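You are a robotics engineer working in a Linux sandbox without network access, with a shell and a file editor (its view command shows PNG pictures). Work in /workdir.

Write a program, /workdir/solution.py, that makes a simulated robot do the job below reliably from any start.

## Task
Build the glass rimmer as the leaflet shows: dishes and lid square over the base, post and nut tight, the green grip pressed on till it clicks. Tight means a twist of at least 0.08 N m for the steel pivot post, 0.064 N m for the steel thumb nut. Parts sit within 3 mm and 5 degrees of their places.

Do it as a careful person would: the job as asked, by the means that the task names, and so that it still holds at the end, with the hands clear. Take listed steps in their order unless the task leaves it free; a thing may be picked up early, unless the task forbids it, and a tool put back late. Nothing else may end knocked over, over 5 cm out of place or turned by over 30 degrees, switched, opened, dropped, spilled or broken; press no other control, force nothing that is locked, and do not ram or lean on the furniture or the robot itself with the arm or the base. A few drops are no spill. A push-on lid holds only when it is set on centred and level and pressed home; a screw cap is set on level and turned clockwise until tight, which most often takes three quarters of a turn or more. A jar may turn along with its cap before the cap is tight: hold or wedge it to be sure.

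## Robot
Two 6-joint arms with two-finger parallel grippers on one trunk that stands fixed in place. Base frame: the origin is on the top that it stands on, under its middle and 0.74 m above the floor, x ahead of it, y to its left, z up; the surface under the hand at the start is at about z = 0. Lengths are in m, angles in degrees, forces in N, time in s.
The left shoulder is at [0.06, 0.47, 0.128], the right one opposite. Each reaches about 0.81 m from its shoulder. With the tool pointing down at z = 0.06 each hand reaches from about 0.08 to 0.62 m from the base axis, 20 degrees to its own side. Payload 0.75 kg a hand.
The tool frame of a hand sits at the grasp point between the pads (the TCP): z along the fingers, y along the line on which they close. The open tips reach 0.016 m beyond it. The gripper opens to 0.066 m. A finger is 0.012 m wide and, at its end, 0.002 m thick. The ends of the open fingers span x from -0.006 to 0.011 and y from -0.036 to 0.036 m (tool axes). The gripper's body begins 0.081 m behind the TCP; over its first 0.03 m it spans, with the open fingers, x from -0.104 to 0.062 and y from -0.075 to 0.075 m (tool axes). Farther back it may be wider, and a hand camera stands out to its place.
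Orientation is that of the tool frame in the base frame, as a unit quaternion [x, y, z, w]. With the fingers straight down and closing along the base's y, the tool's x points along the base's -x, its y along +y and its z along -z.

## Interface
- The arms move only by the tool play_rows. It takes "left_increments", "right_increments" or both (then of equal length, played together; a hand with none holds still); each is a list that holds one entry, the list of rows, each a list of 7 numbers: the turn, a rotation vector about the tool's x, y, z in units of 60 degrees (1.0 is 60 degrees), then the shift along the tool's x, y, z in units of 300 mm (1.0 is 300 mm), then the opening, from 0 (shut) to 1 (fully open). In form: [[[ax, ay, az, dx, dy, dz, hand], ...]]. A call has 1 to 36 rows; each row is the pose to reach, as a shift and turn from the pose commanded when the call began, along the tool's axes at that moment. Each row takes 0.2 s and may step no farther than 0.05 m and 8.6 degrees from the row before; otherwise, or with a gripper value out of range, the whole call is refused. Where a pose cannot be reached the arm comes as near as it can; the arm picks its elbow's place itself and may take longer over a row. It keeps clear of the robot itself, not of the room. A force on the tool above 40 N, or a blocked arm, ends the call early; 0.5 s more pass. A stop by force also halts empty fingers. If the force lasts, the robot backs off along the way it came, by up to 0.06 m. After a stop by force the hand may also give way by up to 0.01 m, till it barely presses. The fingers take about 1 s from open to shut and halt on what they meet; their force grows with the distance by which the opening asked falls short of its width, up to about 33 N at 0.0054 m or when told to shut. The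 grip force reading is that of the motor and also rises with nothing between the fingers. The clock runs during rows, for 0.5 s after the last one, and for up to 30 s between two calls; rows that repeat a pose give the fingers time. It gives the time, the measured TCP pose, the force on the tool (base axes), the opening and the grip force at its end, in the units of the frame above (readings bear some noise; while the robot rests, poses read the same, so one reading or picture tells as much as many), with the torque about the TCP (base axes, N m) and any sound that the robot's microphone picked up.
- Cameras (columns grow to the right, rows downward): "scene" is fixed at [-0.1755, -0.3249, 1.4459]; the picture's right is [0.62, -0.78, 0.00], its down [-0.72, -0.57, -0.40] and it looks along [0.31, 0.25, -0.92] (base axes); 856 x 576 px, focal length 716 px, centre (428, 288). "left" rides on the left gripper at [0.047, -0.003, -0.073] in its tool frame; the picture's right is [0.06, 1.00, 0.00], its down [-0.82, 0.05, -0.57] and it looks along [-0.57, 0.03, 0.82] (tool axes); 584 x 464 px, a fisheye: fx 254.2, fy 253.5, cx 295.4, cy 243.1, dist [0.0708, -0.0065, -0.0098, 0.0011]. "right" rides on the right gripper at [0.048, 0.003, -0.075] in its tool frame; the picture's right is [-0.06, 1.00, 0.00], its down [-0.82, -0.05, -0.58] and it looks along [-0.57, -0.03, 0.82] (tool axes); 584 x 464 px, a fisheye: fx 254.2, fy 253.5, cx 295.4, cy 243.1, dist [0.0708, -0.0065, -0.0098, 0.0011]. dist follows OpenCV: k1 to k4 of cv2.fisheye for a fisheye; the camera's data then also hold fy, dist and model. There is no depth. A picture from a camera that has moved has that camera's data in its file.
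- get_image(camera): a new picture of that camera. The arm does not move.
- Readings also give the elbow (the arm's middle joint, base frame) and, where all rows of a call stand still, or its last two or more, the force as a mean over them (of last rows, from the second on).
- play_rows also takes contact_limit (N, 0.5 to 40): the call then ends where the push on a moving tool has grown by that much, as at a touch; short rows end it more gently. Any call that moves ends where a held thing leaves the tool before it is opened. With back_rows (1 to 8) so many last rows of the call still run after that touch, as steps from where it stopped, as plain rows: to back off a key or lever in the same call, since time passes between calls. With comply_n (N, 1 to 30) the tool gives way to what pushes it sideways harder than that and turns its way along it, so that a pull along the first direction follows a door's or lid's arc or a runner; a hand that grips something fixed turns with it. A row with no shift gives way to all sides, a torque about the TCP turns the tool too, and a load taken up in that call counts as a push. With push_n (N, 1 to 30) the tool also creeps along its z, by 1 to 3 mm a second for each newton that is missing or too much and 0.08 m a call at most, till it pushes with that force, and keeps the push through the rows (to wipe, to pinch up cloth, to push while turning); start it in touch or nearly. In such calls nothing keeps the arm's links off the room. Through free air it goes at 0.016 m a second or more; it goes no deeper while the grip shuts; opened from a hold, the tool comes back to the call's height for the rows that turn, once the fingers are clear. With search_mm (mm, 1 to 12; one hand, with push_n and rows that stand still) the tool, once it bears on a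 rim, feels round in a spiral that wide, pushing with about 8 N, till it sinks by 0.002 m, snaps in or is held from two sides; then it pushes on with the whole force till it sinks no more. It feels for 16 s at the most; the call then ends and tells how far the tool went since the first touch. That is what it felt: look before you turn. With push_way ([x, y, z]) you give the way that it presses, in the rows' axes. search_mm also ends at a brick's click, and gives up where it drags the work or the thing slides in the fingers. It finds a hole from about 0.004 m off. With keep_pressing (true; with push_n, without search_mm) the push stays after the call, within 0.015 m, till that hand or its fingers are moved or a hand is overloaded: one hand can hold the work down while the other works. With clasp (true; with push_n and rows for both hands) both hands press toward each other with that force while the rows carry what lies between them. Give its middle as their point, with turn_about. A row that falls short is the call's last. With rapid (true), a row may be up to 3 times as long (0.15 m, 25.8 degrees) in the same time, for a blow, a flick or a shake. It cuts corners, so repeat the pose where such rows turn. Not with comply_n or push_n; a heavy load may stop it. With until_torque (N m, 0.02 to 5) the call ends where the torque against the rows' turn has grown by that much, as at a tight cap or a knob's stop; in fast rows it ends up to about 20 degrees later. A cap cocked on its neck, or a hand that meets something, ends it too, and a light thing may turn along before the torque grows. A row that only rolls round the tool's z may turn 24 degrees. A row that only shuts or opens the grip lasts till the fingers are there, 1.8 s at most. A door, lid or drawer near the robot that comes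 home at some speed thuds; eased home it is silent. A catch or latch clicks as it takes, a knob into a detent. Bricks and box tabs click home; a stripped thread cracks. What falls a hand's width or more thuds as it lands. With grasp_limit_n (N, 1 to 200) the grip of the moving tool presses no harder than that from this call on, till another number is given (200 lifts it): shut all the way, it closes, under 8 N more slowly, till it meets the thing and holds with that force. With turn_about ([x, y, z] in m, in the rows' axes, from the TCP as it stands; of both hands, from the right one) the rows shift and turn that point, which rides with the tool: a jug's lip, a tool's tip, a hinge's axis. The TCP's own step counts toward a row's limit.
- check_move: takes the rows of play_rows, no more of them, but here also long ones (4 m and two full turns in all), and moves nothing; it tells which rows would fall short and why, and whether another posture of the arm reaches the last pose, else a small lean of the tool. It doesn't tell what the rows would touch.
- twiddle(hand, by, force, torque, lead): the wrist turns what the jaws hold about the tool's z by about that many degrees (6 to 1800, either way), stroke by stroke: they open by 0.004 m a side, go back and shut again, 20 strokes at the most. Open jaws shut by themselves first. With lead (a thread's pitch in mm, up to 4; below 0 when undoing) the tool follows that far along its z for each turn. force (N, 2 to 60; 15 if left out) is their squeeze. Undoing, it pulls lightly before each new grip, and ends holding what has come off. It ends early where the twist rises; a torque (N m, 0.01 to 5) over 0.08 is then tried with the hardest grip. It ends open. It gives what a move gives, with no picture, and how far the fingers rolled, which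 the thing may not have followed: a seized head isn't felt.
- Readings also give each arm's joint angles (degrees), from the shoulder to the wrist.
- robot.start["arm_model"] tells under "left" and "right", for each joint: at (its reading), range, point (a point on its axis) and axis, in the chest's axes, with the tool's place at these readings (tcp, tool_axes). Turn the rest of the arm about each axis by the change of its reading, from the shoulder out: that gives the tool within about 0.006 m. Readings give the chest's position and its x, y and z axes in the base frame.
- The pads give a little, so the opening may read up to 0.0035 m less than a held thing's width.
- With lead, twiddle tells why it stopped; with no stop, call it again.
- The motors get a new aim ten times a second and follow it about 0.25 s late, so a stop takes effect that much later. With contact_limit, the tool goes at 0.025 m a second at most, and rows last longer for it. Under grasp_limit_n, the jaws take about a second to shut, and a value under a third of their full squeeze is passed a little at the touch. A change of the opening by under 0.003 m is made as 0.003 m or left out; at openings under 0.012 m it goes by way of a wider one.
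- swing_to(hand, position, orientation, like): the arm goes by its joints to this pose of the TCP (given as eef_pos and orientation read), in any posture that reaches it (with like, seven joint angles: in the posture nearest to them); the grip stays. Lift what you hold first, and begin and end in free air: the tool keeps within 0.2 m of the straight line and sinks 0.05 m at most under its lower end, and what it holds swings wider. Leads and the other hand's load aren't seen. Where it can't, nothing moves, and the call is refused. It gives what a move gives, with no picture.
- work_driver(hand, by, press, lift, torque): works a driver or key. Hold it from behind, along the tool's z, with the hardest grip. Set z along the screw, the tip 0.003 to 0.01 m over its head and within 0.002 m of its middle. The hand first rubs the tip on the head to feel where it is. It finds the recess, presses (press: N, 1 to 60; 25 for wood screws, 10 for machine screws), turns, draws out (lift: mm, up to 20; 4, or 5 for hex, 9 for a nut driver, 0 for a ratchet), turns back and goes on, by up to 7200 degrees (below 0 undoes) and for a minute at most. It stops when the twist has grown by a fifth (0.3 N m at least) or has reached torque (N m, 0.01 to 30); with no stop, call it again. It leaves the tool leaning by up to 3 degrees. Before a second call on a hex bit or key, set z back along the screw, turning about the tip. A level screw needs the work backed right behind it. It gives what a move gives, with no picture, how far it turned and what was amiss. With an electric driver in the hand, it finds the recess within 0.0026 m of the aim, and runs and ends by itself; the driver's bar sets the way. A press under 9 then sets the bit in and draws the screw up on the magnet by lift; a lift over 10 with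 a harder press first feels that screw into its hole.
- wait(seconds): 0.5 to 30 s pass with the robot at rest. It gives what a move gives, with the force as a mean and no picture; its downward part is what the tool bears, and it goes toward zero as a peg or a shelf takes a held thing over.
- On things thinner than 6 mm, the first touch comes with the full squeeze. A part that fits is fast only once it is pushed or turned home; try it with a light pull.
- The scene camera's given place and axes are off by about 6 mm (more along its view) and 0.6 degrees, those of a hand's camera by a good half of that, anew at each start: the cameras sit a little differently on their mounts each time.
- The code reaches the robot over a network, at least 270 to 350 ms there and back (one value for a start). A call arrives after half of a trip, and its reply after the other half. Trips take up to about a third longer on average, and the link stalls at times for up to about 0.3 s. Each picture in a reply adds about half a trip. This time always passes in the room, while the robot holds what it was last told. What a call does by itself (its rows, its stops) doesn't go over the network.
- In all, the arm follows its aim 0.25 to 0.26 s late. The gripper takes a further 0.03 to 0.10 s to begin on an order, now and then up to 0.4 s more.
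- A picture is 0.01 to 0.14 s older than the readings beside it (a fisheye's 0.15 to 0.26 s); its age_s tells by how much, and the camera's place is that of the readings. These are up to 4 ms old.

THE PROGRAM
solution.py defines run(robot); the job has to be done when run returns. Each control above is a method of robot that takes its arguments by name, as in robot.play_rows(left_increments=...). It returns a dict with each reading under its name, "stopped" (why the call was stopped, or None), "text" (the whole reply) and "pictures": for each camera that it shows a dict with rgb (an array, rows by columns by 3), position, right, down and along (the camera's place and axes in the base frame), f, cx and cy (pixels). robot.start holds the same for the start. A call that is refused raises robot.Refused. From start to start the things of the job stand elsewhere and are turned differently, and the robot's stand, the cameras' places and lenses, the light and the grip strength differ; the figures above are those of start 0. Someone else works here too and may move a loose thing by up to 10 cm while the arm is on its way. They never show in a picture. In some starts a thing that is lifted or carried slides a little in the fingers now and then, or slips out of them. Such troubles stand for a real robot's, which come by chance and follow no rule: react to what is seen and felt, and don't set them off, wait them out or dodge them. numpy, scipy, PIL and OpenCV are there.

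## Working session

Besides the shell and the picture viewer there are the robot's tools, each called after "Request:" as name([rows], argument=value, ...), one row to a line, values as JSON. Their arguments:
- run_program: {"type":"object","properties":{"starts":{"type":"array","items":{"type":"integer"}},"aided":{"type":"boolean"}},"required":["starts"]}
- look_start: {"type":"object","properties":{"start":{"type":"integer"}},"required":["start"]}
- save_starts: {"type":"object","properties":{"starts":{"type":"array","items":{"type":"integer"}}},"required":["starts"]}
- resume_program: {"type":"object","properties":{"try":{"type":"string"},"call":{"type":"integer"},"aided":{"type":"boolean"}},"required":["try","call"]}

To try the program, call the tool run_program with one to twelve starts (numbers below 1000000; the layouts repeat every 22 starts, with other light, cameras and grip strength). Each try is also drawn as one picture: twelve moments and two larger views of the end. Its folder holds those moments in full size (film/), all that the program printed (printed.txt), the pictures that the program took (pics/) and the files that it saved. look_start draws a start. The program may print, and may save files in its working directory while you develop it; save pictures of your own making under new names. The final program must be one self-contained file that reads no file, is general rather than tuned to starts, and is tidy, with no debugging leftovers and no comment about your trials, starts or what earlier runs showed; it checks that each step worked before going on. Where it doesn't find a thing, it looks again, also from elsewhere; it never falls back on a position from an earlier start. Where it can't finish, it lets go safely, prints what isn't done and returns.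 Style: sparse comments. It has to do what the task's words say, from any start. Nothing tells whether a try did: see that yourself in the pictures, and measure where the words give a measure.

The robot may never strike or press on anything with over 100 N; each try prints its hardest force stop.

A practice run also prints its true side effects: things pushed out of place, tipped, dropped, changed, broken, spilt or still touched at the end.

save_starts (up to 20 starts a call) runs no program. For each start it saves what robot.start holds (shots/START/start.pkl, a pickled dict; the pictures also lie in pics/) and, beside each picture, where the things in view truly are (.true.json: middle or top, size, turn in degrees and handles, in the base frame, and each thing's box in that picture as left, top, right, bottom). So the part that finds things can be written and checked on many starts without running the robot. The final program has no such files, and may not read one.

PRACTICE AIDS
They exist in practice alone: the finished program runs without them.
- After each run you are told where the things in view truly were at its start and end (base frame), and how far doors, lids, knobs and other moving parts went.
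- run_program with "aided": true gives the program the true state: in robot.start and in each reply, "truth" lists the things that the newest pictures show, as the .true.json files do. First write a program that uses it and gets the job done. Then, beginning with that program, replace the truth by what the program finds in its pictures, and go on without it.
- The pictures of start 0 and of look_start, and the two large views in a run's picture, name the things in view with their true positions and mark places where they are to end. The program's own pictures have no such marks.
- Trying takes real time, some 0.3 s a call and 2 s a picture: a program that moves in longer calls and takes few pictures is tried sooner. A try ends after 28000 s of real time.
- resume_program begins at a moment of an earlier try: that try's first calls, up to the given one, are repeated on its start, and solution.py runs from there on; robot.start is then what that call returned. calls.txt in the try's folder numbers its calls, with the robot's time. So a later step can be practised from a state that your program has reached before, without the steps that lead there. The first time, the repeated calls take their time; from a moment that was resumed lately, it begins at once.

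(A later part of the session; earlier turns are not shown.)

View /workdir/runs/051_start225/film.png

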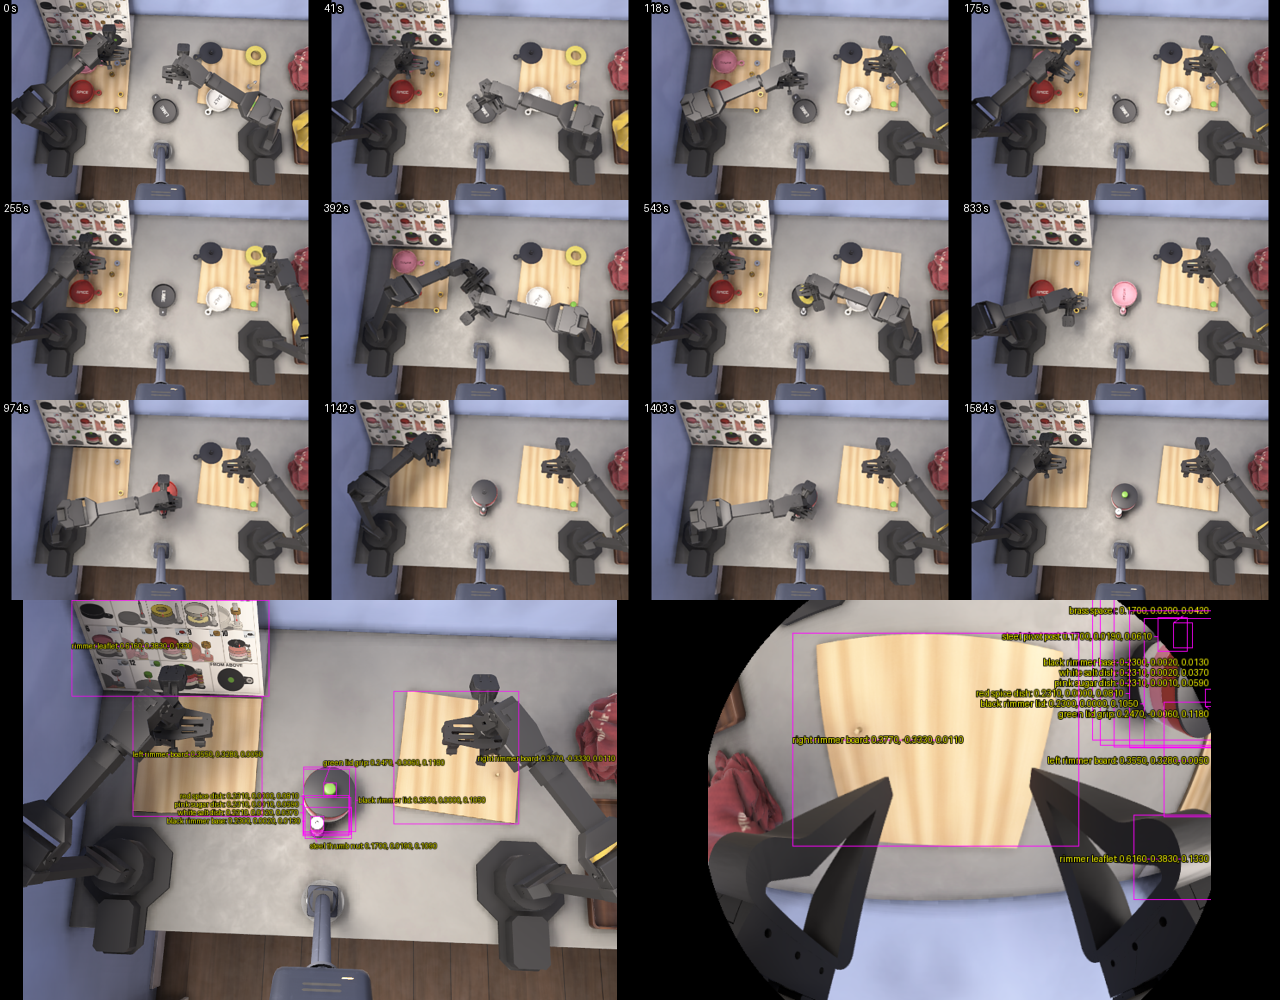

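```bash
cd /workdir && wc -l src/*.py && ls runs | tail -20
```

```text
   151 src/a_core.py
   268 src/b_vision.py
   140 src/c_shapes.py
   224 src/d_arm.py
   104 src/e_map.py
   173 src/f_find.py
   260 src/g_plan.py
   353 src/h_hands.py
   458 src/i_job.py
    13 src/z_run.py
  2144 total
047_start123
047_start125
047_start126
047_start129
047_start130
048_start110
049_start116
050_start116
051_start220
051_start221
051_start222
051_start223
051_start224
051_start225
051_start226
051_start227
051_start228
051_start229
051_start230
051_start231
```

```bash
cd /workdir && cat src/i_job.py
```

```text
# ---------------------------------------------------------------- the job

HOME = upright((0.282, 0, 0), np.pi)
STUD_TOP, SHOULDER, POST_TOP, PEG_TOP = 0.018, 0.1, 0.1145, 0.118
SHOVE = doubts(0.0012, 0, 0, 0.6 * DEG)


class Job(Hands):

    def prepare(self):
        """Finds the parts, and each arm's errors from several views of the base."""
        for arm in self.arms:
            if not self.map.fit_mount(arm, self.robot.start["pictures"][arm.side]):
                self.park(arm)
                self.map.fit_mount(arm, arm.picture())
        for arm in self.arms[::-1]:
            self.survey(arm, STATIONS[0])
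            for yaw, z in ((50, 0.08), (-45, 0.15), (-125, 0.07)):
                self.find(self.base)
                yaw *= DEG * arm.sign
                T = down(self.base.pose[:3, 3] + EZ * z - heading(yaw) * 0.04, yaw)
                out = (T[:3, 3] - arm.chain.points[0]) * (1, 1, 0)
                self.travel(arm, shifted(T, -unit(out) * max(0, norm(out) - 0.56)))
                self.base.lost = not self.track(self.map.shoot(arm), self.base)
            for station in STATIONS[1:6]:
                self.survey(arm, station)

    def at_home(self, shift, turn):
        miss = gap(self.base.pose, HOME)
        return norm(miss[:2]) < shift and abs(miss[5]) < turn

    def centre_base(self):
        """Slides the base to where both arms reach the post well, with its lug towards the robot."""
        for _ in range(4):
            self.inspect(self.base)
            if self.at_home(0.015, 12 * DEG):
                return
            arm, way = self.plan.drag(self.base, HOME)
            self.take(arm, self.base, way)
            arm.move(shifted(HOME @ inv(self.base.hold), EZ * 0.001), 0.06, self.base.hold[:3, 3])
            self.let_go(arm, 0.02)
            arm.rise(0.04)
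        raise Trouble("the base won't slide to the middle")

    def place(self, part, z):
        """The part's pose on the rimmer, with its underside at that height."""
        base, yaw = self.base.pose, yaw_of(self.base.pose)
        if part.kind in ("sponge", "grip"):
            at = (self.lid.pose if part.kind == "grip" else base)[:3, 3]
        else:
            at = apply(self.post.pose, EZ * z) if self.post.fitted else apply(base, PIVOT)
        return upright(np.r_[at[:2], z] - heading(yaw) * ARM_LENGTH * part.eyed, yaw)

    def offset(self, part, z):
        """How far the part's hole is from its place at that height."""
        return apply(part.pose, PIVOT * part.eyed) - apply(self.place(part, z), PIVOT * part.eyed)

    def skew(self, part):
        return wrap(yaw_of(part.pose) - yaw_of(self.base.pose))

    def holding(self, arm, z, turn=0.0):
        """The tool pose that has the held part there, with the camera on the lug's side or so far round."""
        place = self.place(arm.held, z)
        T = place @ inv(arm.held.hold)
        return T if arm.held.eyed else turned(T, EZ * (yaw_of(place) + np.pi + turn - hand_yaw(T)), place[:3, 3])

    def height(self, arm):
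        return apply(arm.tool() @ arm.held.hold, PIVOT * arm.held.eyed)[2]

    def view_rimmer(self, arm, z, check=True):
        arm.open(FULL)
        self.travel(arm, down(np.r_[apply(self.base.pose, PIVOT)[:2], z], yaw_of(self.base.pose) + np.pi))
        self.map.loosen(self.base, SHOVE)
        return self.look(arm, self.base if check else None)

    def bring(self, arm, z, turn=0.0):
        """Carries the held part over its place and looks for the rimmer there."""
        self.map.loosen(self.base, SHOVE)
        self.travel(arm, self.holding(arm, z, turn))
        self.look(arm, self.base)

    def hover(self, arm, z, within, aside=np.zeros(3)):
        point = apply(arm.held.hold, PIVOT * arm.held.eyed)
        self.align(arm, lambda: shifted(self.holding(arm, z), -aside), self.base, within, point)

    def mate(self, arm, top, within=0.0007, clear=0.0027, passed=0.003):
        """Lowers the held part's hole over what ends at that height. If it catches, lifts it and aims anew."""
        drift, limit = np.zeros(3), top - passed
        for attempt in range(9):
            aside = drift + heading(attempt * 2.4) * 0.0006 * np.sqrt(max(0, attempt - 1))
            self.hover(arm, top + clear, within, aside)
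            before = arm.tool() @ arm.held.hold
            arm.push(shifted(self.holding(arm, top - 0.009), -aside))
            drift = np.clip(0.7 * gap(before, arm.tool() @ arm.held.hold)[:3] * (1, 1, 0), -0.0015, 0.0015)
            self.map.loosen(self.base, SHOVE)
            if self.height(arm) < limit:
                return
            limit = max(limit, min(top, self.height(arm) - 0.005))
            arm.rise(max(0.003, top + clear - self.height(arm)), 0.03)
        raise Trouble(f"the {arm.held.name} won't go on")

    def fix(self, part, z, slack=0.0005):
        """Checks that the part lies on the rimmer at about that height, and lets it ride with the base."""
        miss, place = self.offset(part, z), self.place(part, z)
        if norm(miss[:2]) > 0.008 or abs(miss[2]) > 0.005:
            raise Trouble(f"the {part.name} doesn't sit in its place")
        pose = turned(place, EZ * self.skew(part) * part.eyed, apply(place, PIVOT))
        self.map.put(part, pose, doubts(0.0003, slack, 0.2 * DEG, 0.2 * DEG) + swivel(part, 1.5 * DEG), fitted=True)

    def check(self, arm, part):
        self.map.loosen(self.base, SHOVE)
        self.look(arm, self.base)
        if not part.seen:
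            raise Trouble(f"the {part.name} isn't to be seen in its place")

    def on_rimmer(self, part):
        """Looks whether a part that was last known over its place has stayed there, and notes where."""
        if part.pose is None or norm(self.offset(part, 0)[:2]) > 0.03:
            return False
        part.lost, part.fitted = True, False
        shot = self.view_rimmer(self.arms[part.kind != "spacer"], 0.15 if part.small else 0.17, part.small)
        blockers = self.blockers(part)
        heights = {"post": (0.0075, 0.01, 0.013), "nut": (0.101, 0.1045, 0.108), "grip": (0.108, 0.113),
                   "spacer": (part.seat, SHOULDER)}.get(part.kind, (part.seat,))
        guesses = [(self.place(part, z), doubts(0.0015, 0.001, DEG, DEG)) for z in heights]
        if not part.small:
            spins = np.arange(-30, 30) * 6 * DEG if part.eyed else [0]
            poses = [turned(self.place(part, z), EZ * a, apply(self.base.pose, PIVOT))
                     for z in np.arange(part.seat, SHOULDER if part.eyed else 0.02, 0.008) for a in spins]
            guesses.append((likeliest(shot, part.shape, poses, blockers), doubts(0.005, 0.006, 5 * DEG, 4 * DEG)))
        fits = [search(shot, part.shape, T, doubt, blockers) for T, doubt in guesses]
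        for fit in sorted(fits, key=lambda f: -f.worth):
            part.pose = fit.pose
            threaded = part.soft or norm(self.offset(part, 0)[:2]) < 0.005
            if fit.score > GOOD and threaded and has_colour(shot, part, fit.pose):
                self.map.put(part, fit.pose, doubts(0.001, 0.001, DEG, DEG), fitted=True)
                return True
        self.scan(shot)
        return False

    def screw(self, arm, part, tips, thickness, squeeze):
        """Turns the part stroke by stroke with the fingertips at that height, till the fingers slip on it."""
        def around():
            T = down(self.place(part, tips)[:3, 3], hand_yaw(arm.tool()))
            return T @ frame(None, (-0.0005, 0, -TIP[2]))

        arm.open(thickness + 0.013)
        arm.move(shifted(around(), EZ * 0.008), 0.04)
        idle = np.mean([arm.roll(6 * DEG) for _ in range(13)][1:])
        for stroke in range(13):
            arm.roll(-150 * DEG - arm.rolled())
            self.map.loosen(self.base, SHOVE)
            self.map.loosen(part, doubts(0, 0.001, 0, 0))
            self.align(arm, around, self.base)
            arm.shut(min(200, squeeze + 3 * max(0, stroke - 8)))
            if abs(arm.width - thickness + 0.001) > 0.003:
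                raise Trouble(f"the fingers missed the {part.name}")
            tight = False
            while arm.rolled() < 100 * DEG and not tight:
                tight = arm.roll(min(45 * DEG, 112 * DEG - arm.rolled())) > idle + 0.06 and np.mean([arm.roll(6 * DEG) for _ in range(9)]) > idle + 0.09
            arm.open(thickness + 0.013)
            if tight:
                self.check(arm, part)
                if part.pose[2, 3] < part.seat + 0.003:
                    return self.fix(part, part.seat)
            arm.rise(0.008, 0.04)
        raise Trouble(f"the {part.name} doesn't get tight")

    def prop_base(self, arm):
        self.propping = arm
        self.go(arm, shifted(self.plan.prop(arm, self.base), EZ * 0.06))
        self.look(arm, self.base)
        arm.open(0)
        T = self.plan.prop(arm, self.base)
        arm.move(shifted(T, EZ * 0.012), 0.06)
        arm.push(shifted(T, -EZ * 0.008))
        self.map.loosen(self.base, 3 * SHOVE)

    def free_base(self):
        arm, self.propping = self.propping, None
        if arm:
            arm.rise(0.05)

    def fit_post(self, post, there):
        arm = self.plan.grasp(post)[0]
        self.view_rimmer(arm, 0.14 if there else 0.105)
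        if not there:
            arm = self.pick(post)
        self.go(arm, shifted(self.plan.hub(arm), EZ * 0.02))
        self.prop_base(self.arms[arm is self.arms[0]])
        if there:
            self.view_rimmer(arm, 0.14)
        else:
            self.bring(arm, 0.05)
            self.mate(arm, STUD_TOP, 0.001, 0.007, -0.001)
            self.let_go(arm, 0.012)
        self.fix(post, min(post.pose[2, 3], STUD_TOP - 0.005), 0.002)
        self.check(arm, post)
        self.screw(arm, post, 0.078, 0.014, 200)
        arm.rise(0.06)
        self.park(arm)
        self.free_base()

    def fit_sponge(self, sponge, there):
        arm, sponge.fitted = self.arms[1], False
        if not there:
            arm = self.pick(sponge)
            obstacles = self.plan.obstacles(arm, [sponge, self.base], 0.01)
            turn, = cheapest([(self.plan.strain(arm, self.holding(arm, sponge.seat, a), obstacles, 0.035), a)
                              for a in np.arange(24) * 15 * DEG], "no way to lay the sponge in")
            self.bring(arm, 0.05, turn)
            self.align(arm, lambda: self.holding(arm, 0.031, turn), self.base)
            arm.move(self.holding(arm, sponge.seat + 0.003, turn), 0.03)
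            self.let_go(arm, 0.029 - arm.width)
            arm.rise(0.04)
        self.centre_sponge(arm, sponge)

    def centre_sponge(self, arm, sponge):
        """Spreads the fingers in the sponge's hole till it lies in the middle of the base."""
        for _ in range(5):
            arm.open(FULL)
            self.travel(*self.plan.viewpoint(sponge, arms=[arm]))
            self.map.loosen(sponge, doubts(0.003, 0.002, DEG, 0))
            self.map.loosen(self.base, SHOVE)
            self.track(self.look(arm, sponge), self.base)
            miss = self.offset(sponge, sponge.seat)
            if norm(miss[:2]) < 0.0018 and miss[2] < 0.005:
                return self.fix(sponge, sponge.seat + 0.002, 0.001)
            obstacles = self.plan.obstacles(arm, [sponge, self.base], 0.003)
            inside = lambda yaw: down(self.base.pose[:3, 3] + EZ * 0.016, yaw) @ frame(None, -TIP)
            across = np.arctan2(miss[1], miss[0]) + np.pi / 2
            yaw, = cheapest([(self.plan.strain(arm, inside(across + a + b), obstacles, 0.04) + 9 * b * b, across + a + b)
                             for a in (0, np.pi) for b in (0, 0.3, -0.3, 0.6, -0.6)], "no way to centre the sponge")
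            arm.open(0.02)
            self.travel(arm, shifted(inside(yaw), EZ * 0.03))
            self.align(arm, lambda: inside(yaw), self.base)
            arm.open(0.041)
            arm.open(0.025)
            arm.rise(0.04)
        raise Trouble("the sponge won't lie in the middle")

    def take_again(self, part):
        arm, way = self.plan.grasp(part)
        self.take(arm, part, way, self.base)
        return arm

    def fit_ring(self, part, there):
        """Threads a dish, a spacer or the lid on the post."""
        if there and part.small and part.pose[2, 3] < part.seat + 0.004:
            return self.fix(part, part.seat)
        if there:
            arm = self.take_again(part)
            arm.move(self.holding(arm, self.height(arm) + 0.002), 0.03, apply(part.hold, PIVOT * part.eyed))
        else:
            arm = self.pick(part)
            self.bring(arm, 0.135)
        if self.height(arm) > POST_TOP - 0.003:
            self.mate(arm, POST_TOP, 0.0015, 0.0035)
        if self.height(arm) > SHOULDER - 0.003:
            self.mate(arm, SHOULDER, passed=0.002)
        if self.height(arm) > part.seat + 0.008:
            arm.push(self.holding(arm, part.seat + 0.005), 0.04)
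        self.look(arm, self.base, refit=False)
        arm.push(self.holding(arm, part.seat - 0.001))
        self.let_go(arm, 0.014)
        self.fix(part, part.seat)
        self.square(arm, part)
        arm.rise(0.135 - arm.tool()[2, 3])

    def square(self, arm, part):
        """Swings a dish by its ring till it is over the base."""
        for _ in range(5):
            self.check(arm, part)
            if not part.eyed or abs(self.skew(part)) < 0.7 * DEG:
                return
            arm.shut()
            before, pivot = arm.tool(), apply(part.pose, PIVOT)
            arm.settle(turned(before, -EZ * self.skew(part), pivot), 0.002, 0.003, 0.4 * DEG)
            part.pose = turned(part.pose, EZ * gap(before, arm.tool())[5], pivot)
            self.fix(part, part.seat)
            arm.open(0.043)

    def fit_nut(self, nut, there):
        arm = self.arms[0]
        if there:
            self.view_rimmer(arm, 0.15)
        else:
            arm = self.pick(nut)
            self.bring(arm, 0.14)
            self.mate(arm, POST_TOP, passed=0.004)
            self.let_go(arm, 0.012)
        self.fix(nut, min(nut.pose[2, 3], POST_TOP - 0.0065), 0.002)
        self.check(arm, nut)
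        self.screw(arm, nut, nut.seat + 0.008, 0.03, 12)
        arm.rise(0.04)

    def fit_grip(self, grip, there):
        """Sets the grip on its peg and presses it home with the shut fingertips."""
        arm = self.arms[1]
        if not there:
            if any(abs(self.skew(p)) > 5 * DEG for p in self.parts if p.eyed):
                self.square_up()
            arm = self.pick(grip)
            self.map.loosen(self.lid, swivel(self.lid, DEG))
            self.bring(arm, 0.14)
            arm.clicked = False
            self.mate(arm, PEG_TOP)
            self.let_go(arm, 0.016)
            arm.rise(0.035)
        self.fix(grip, grip.pose[2, 3], 0.002)
        above = lambda z: down(self.place(grip, grip.seat + grip.height + z)[:3, 3], yaw_of(self.base.pose) + np.pi) @ frame(None, -TIP)
        self.travel(arm, above(0.03))
        self.check(arm, grip)
        if not arm.clicked:
            arm.open(0)
            arm.move(above(0.014), 0.05)
            arm.settle(above(0.014), 0.0015, 0.003)
            arm.push(above(-0.002))
            arm.press()
            arm.rise(0.04)
        if not arm.clicked:
            raise Trouble("the grip doesn't click")
        self.fix(grip, grip.seat, 0.001)

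    def measure_skews(self):
        """Looks along the lug at the stack's two sides, to see how far each layer has swung."""
        arm, T = self.plan.side_view(self.base)
        arm.open(FULL)
        self.travel(arm, T)
        self.map.loosen(self.base, SHOVE)
        shot = self.look(arm)
        if not (self.track(shot, self.base, alone=True) or self.track(shot, self.base)):
            self.base.lost = True
            raise Trouble("the rimmer isn't where it was")
        layers, angles = [p for p in self.parts if p.eyed], np.arange(-75, 76) * 0.2 * DEG
        ray, support = unit((self.base.pose - shot.pose)[:3, 3] * (1, 1, 0)), []
        for part in layers:
            sides = part.shape if part is self.lid else Shape().tube(0, 0, RIM, 0.002, part.height - 0.002, 14)
            T = turned(self.place(part, part.seat), EZ * self.skew(part), apply(self.base.pose, PIVOT))
            moves = np.array([gap(T, turned(T, EZ * a, apply(T, PIVOT))) for a in angles])
            support.append([sweep(shot, sides, shifted(T, ray * d), moves, 1) for d in np.arange(-6, 7) * 0.001])
        support = np.array(support)
        best = angles[support[:, support.max(2).sum(0).argmax()].argmax(1)]
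        for part, angle in zip(layers[1:], best[1:] - best[0]):
            part.pose = turned(part.pose, EZ * angle, apply(part.pose, PIVOT))
            self.fix(part, part.seat)
        if self.grip.fitted:
            self.grip.pose = self.place(self.grip, self.grip.seat)
        return layers[1:]

    def nudge(self, part, short):
        """Pushes a layer back with the straight edge of the shut fingers. Returns how far short of square it stopped."""
        inward = yaw_of(self.base.pose) + np.sign(self.skew(part)) * np.pi / 2
        clear = 0.012 + ARM_LENGTH * max(abs(self.skew(p)) for p in self.parts if p.eyed)

        def beside(distance):
            at = self.base.pose[:3, 3] - heading(inward) * (RIM + distance) + EZ * (part.seat + min(0.008, part.height - 0.009))
            return down(at, inward, 20 * DEG) @ frame(None, -np.array(BLADE[0]))

        arm, = cheapest([(self.plan.strain(a, beside(clear + 0.01), self.plan.obstacles(a), 0), a) for a in self.arms],
                        f"no way to nudge the {part.name}")
        left = lambda: heading(inward) @ (apply(beside(0), BLADE[0]) - apply(arm.tool(), BLADE[0]))
        arm.open(FULL)
        self.travel(arm, beside(clear + 0.02))
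        self.look(arm, self.base)
        arm.open(0)
        arm.move(beside(clear), 0.04)
        arm.move(beside(short + 0.0015), 0.01)
        for _ in range(6):
            if left() > short + 0.0005:
                arm.creep(heading(inward) * 0.7 * (left() - short))
        reached = left()
        arm.move(beside(clear + 0.02), 0.05)
        self.map.loosen(self.base, SHOVE)
        return reached

    def square_up(self):
        """Nudges the layers square from the bottom up. What a nudge leaves over tells how far the next must go."""
        short = {1: 0.003, -1: 0.003}
        self.find(self.base)
        layers = self.measure_skews()
        for _ in range(14):
            part = next((p for p in layers if abs(self.skew(p)) > 1.1 * DEG), None)
            if not part:
                return
            side = np.sign(self.skew(part))
            reached = self.nudge(part, short[side])
            self.measure_skews()
            short[side] = np.clip(reached - side * self.skew(part) * ARM_LENGTH, -0.004, 0.006)
        raise Trouble(f"the {part.name} won't lie square")

    def fit(self, part):
        if part is self.base:
            self.centre_base()
        else:
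            self.find(self.base)
            if not self.at_home(0.05, 30 * DEG) and not self.post.fitted:
                self.centre_base()
            there = self.on_rimmer(part)
            if not there:
                self.inspect(part)
            steps = {"post": self.fit_post, "sponge": self.fit_sponge, "nut": self.fit_nut, "grip": self.fit_grip}
            steps.get(part.kind, self.fit_ring)(part, there)
        part.done = True

    def disengage(self, arm):
        """Lets go of a part that is caught in its place, and lifts any other clear of the rimmer."""
        part = arm.held
        top = {"base": np.inf, "post": STUD_TOP, "sponge": 0.02, "nut": POST_TOP, "grip": PEG_TOP}.get(part.kind, 0)
        part.pose = arm.tool() @ part.hold
        if arm.width < 0.0005:
            self.forget(arm)
            arm.rise(0.02)
        elif part is self.base or norm(self.offset(part, 0)[:2]) < 0.015:
            if self.height(arm) < top - 0.002:
                self.let_go(arm, 0.014)
            else:
                arm.rise(max(0.01, 0.135 - self.height(arm)), 0.04)

    def recover(self):
        """Gets both hands empty and clear after a step has gone wrong."""
        for arm in sorted(self.arms, key=lambda a: a is self.propping):
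            if arm.held:
                arm.send([arm.command] * 4)
                self.disengage(arm)
            if arm is self.propping:
                self.free_base()
            if not arm.held:
                arm.open(max(arm.grip * FULL, min(FULL, arm.width + 0.014)))
            self.park(arm)
        for arm in self.arms:
            if arm.held:
                self.find(self.base)
                self.look(arm)
                self.set_down(arm)
                self.park(arm)

    def attempt(self, step, *arguments):
        for attempt in range(8):
            try:
                if attempt:
                    self.recover()
                if attempt in (3, 6):
                    self.look_afresh()
                return step(*arguments)
            except Exception as trouble:
                print(f"Trouble: {trouble}.")
        raise Trouble("a step failed again and again")

    def build(self):
        if self.base.pose is None:
            self.attempt(self.prepare)
        for part in self.parts:
            if not part.done:
                self.attempt(self.fit, part)
        self.attempt(self.square_up)
```

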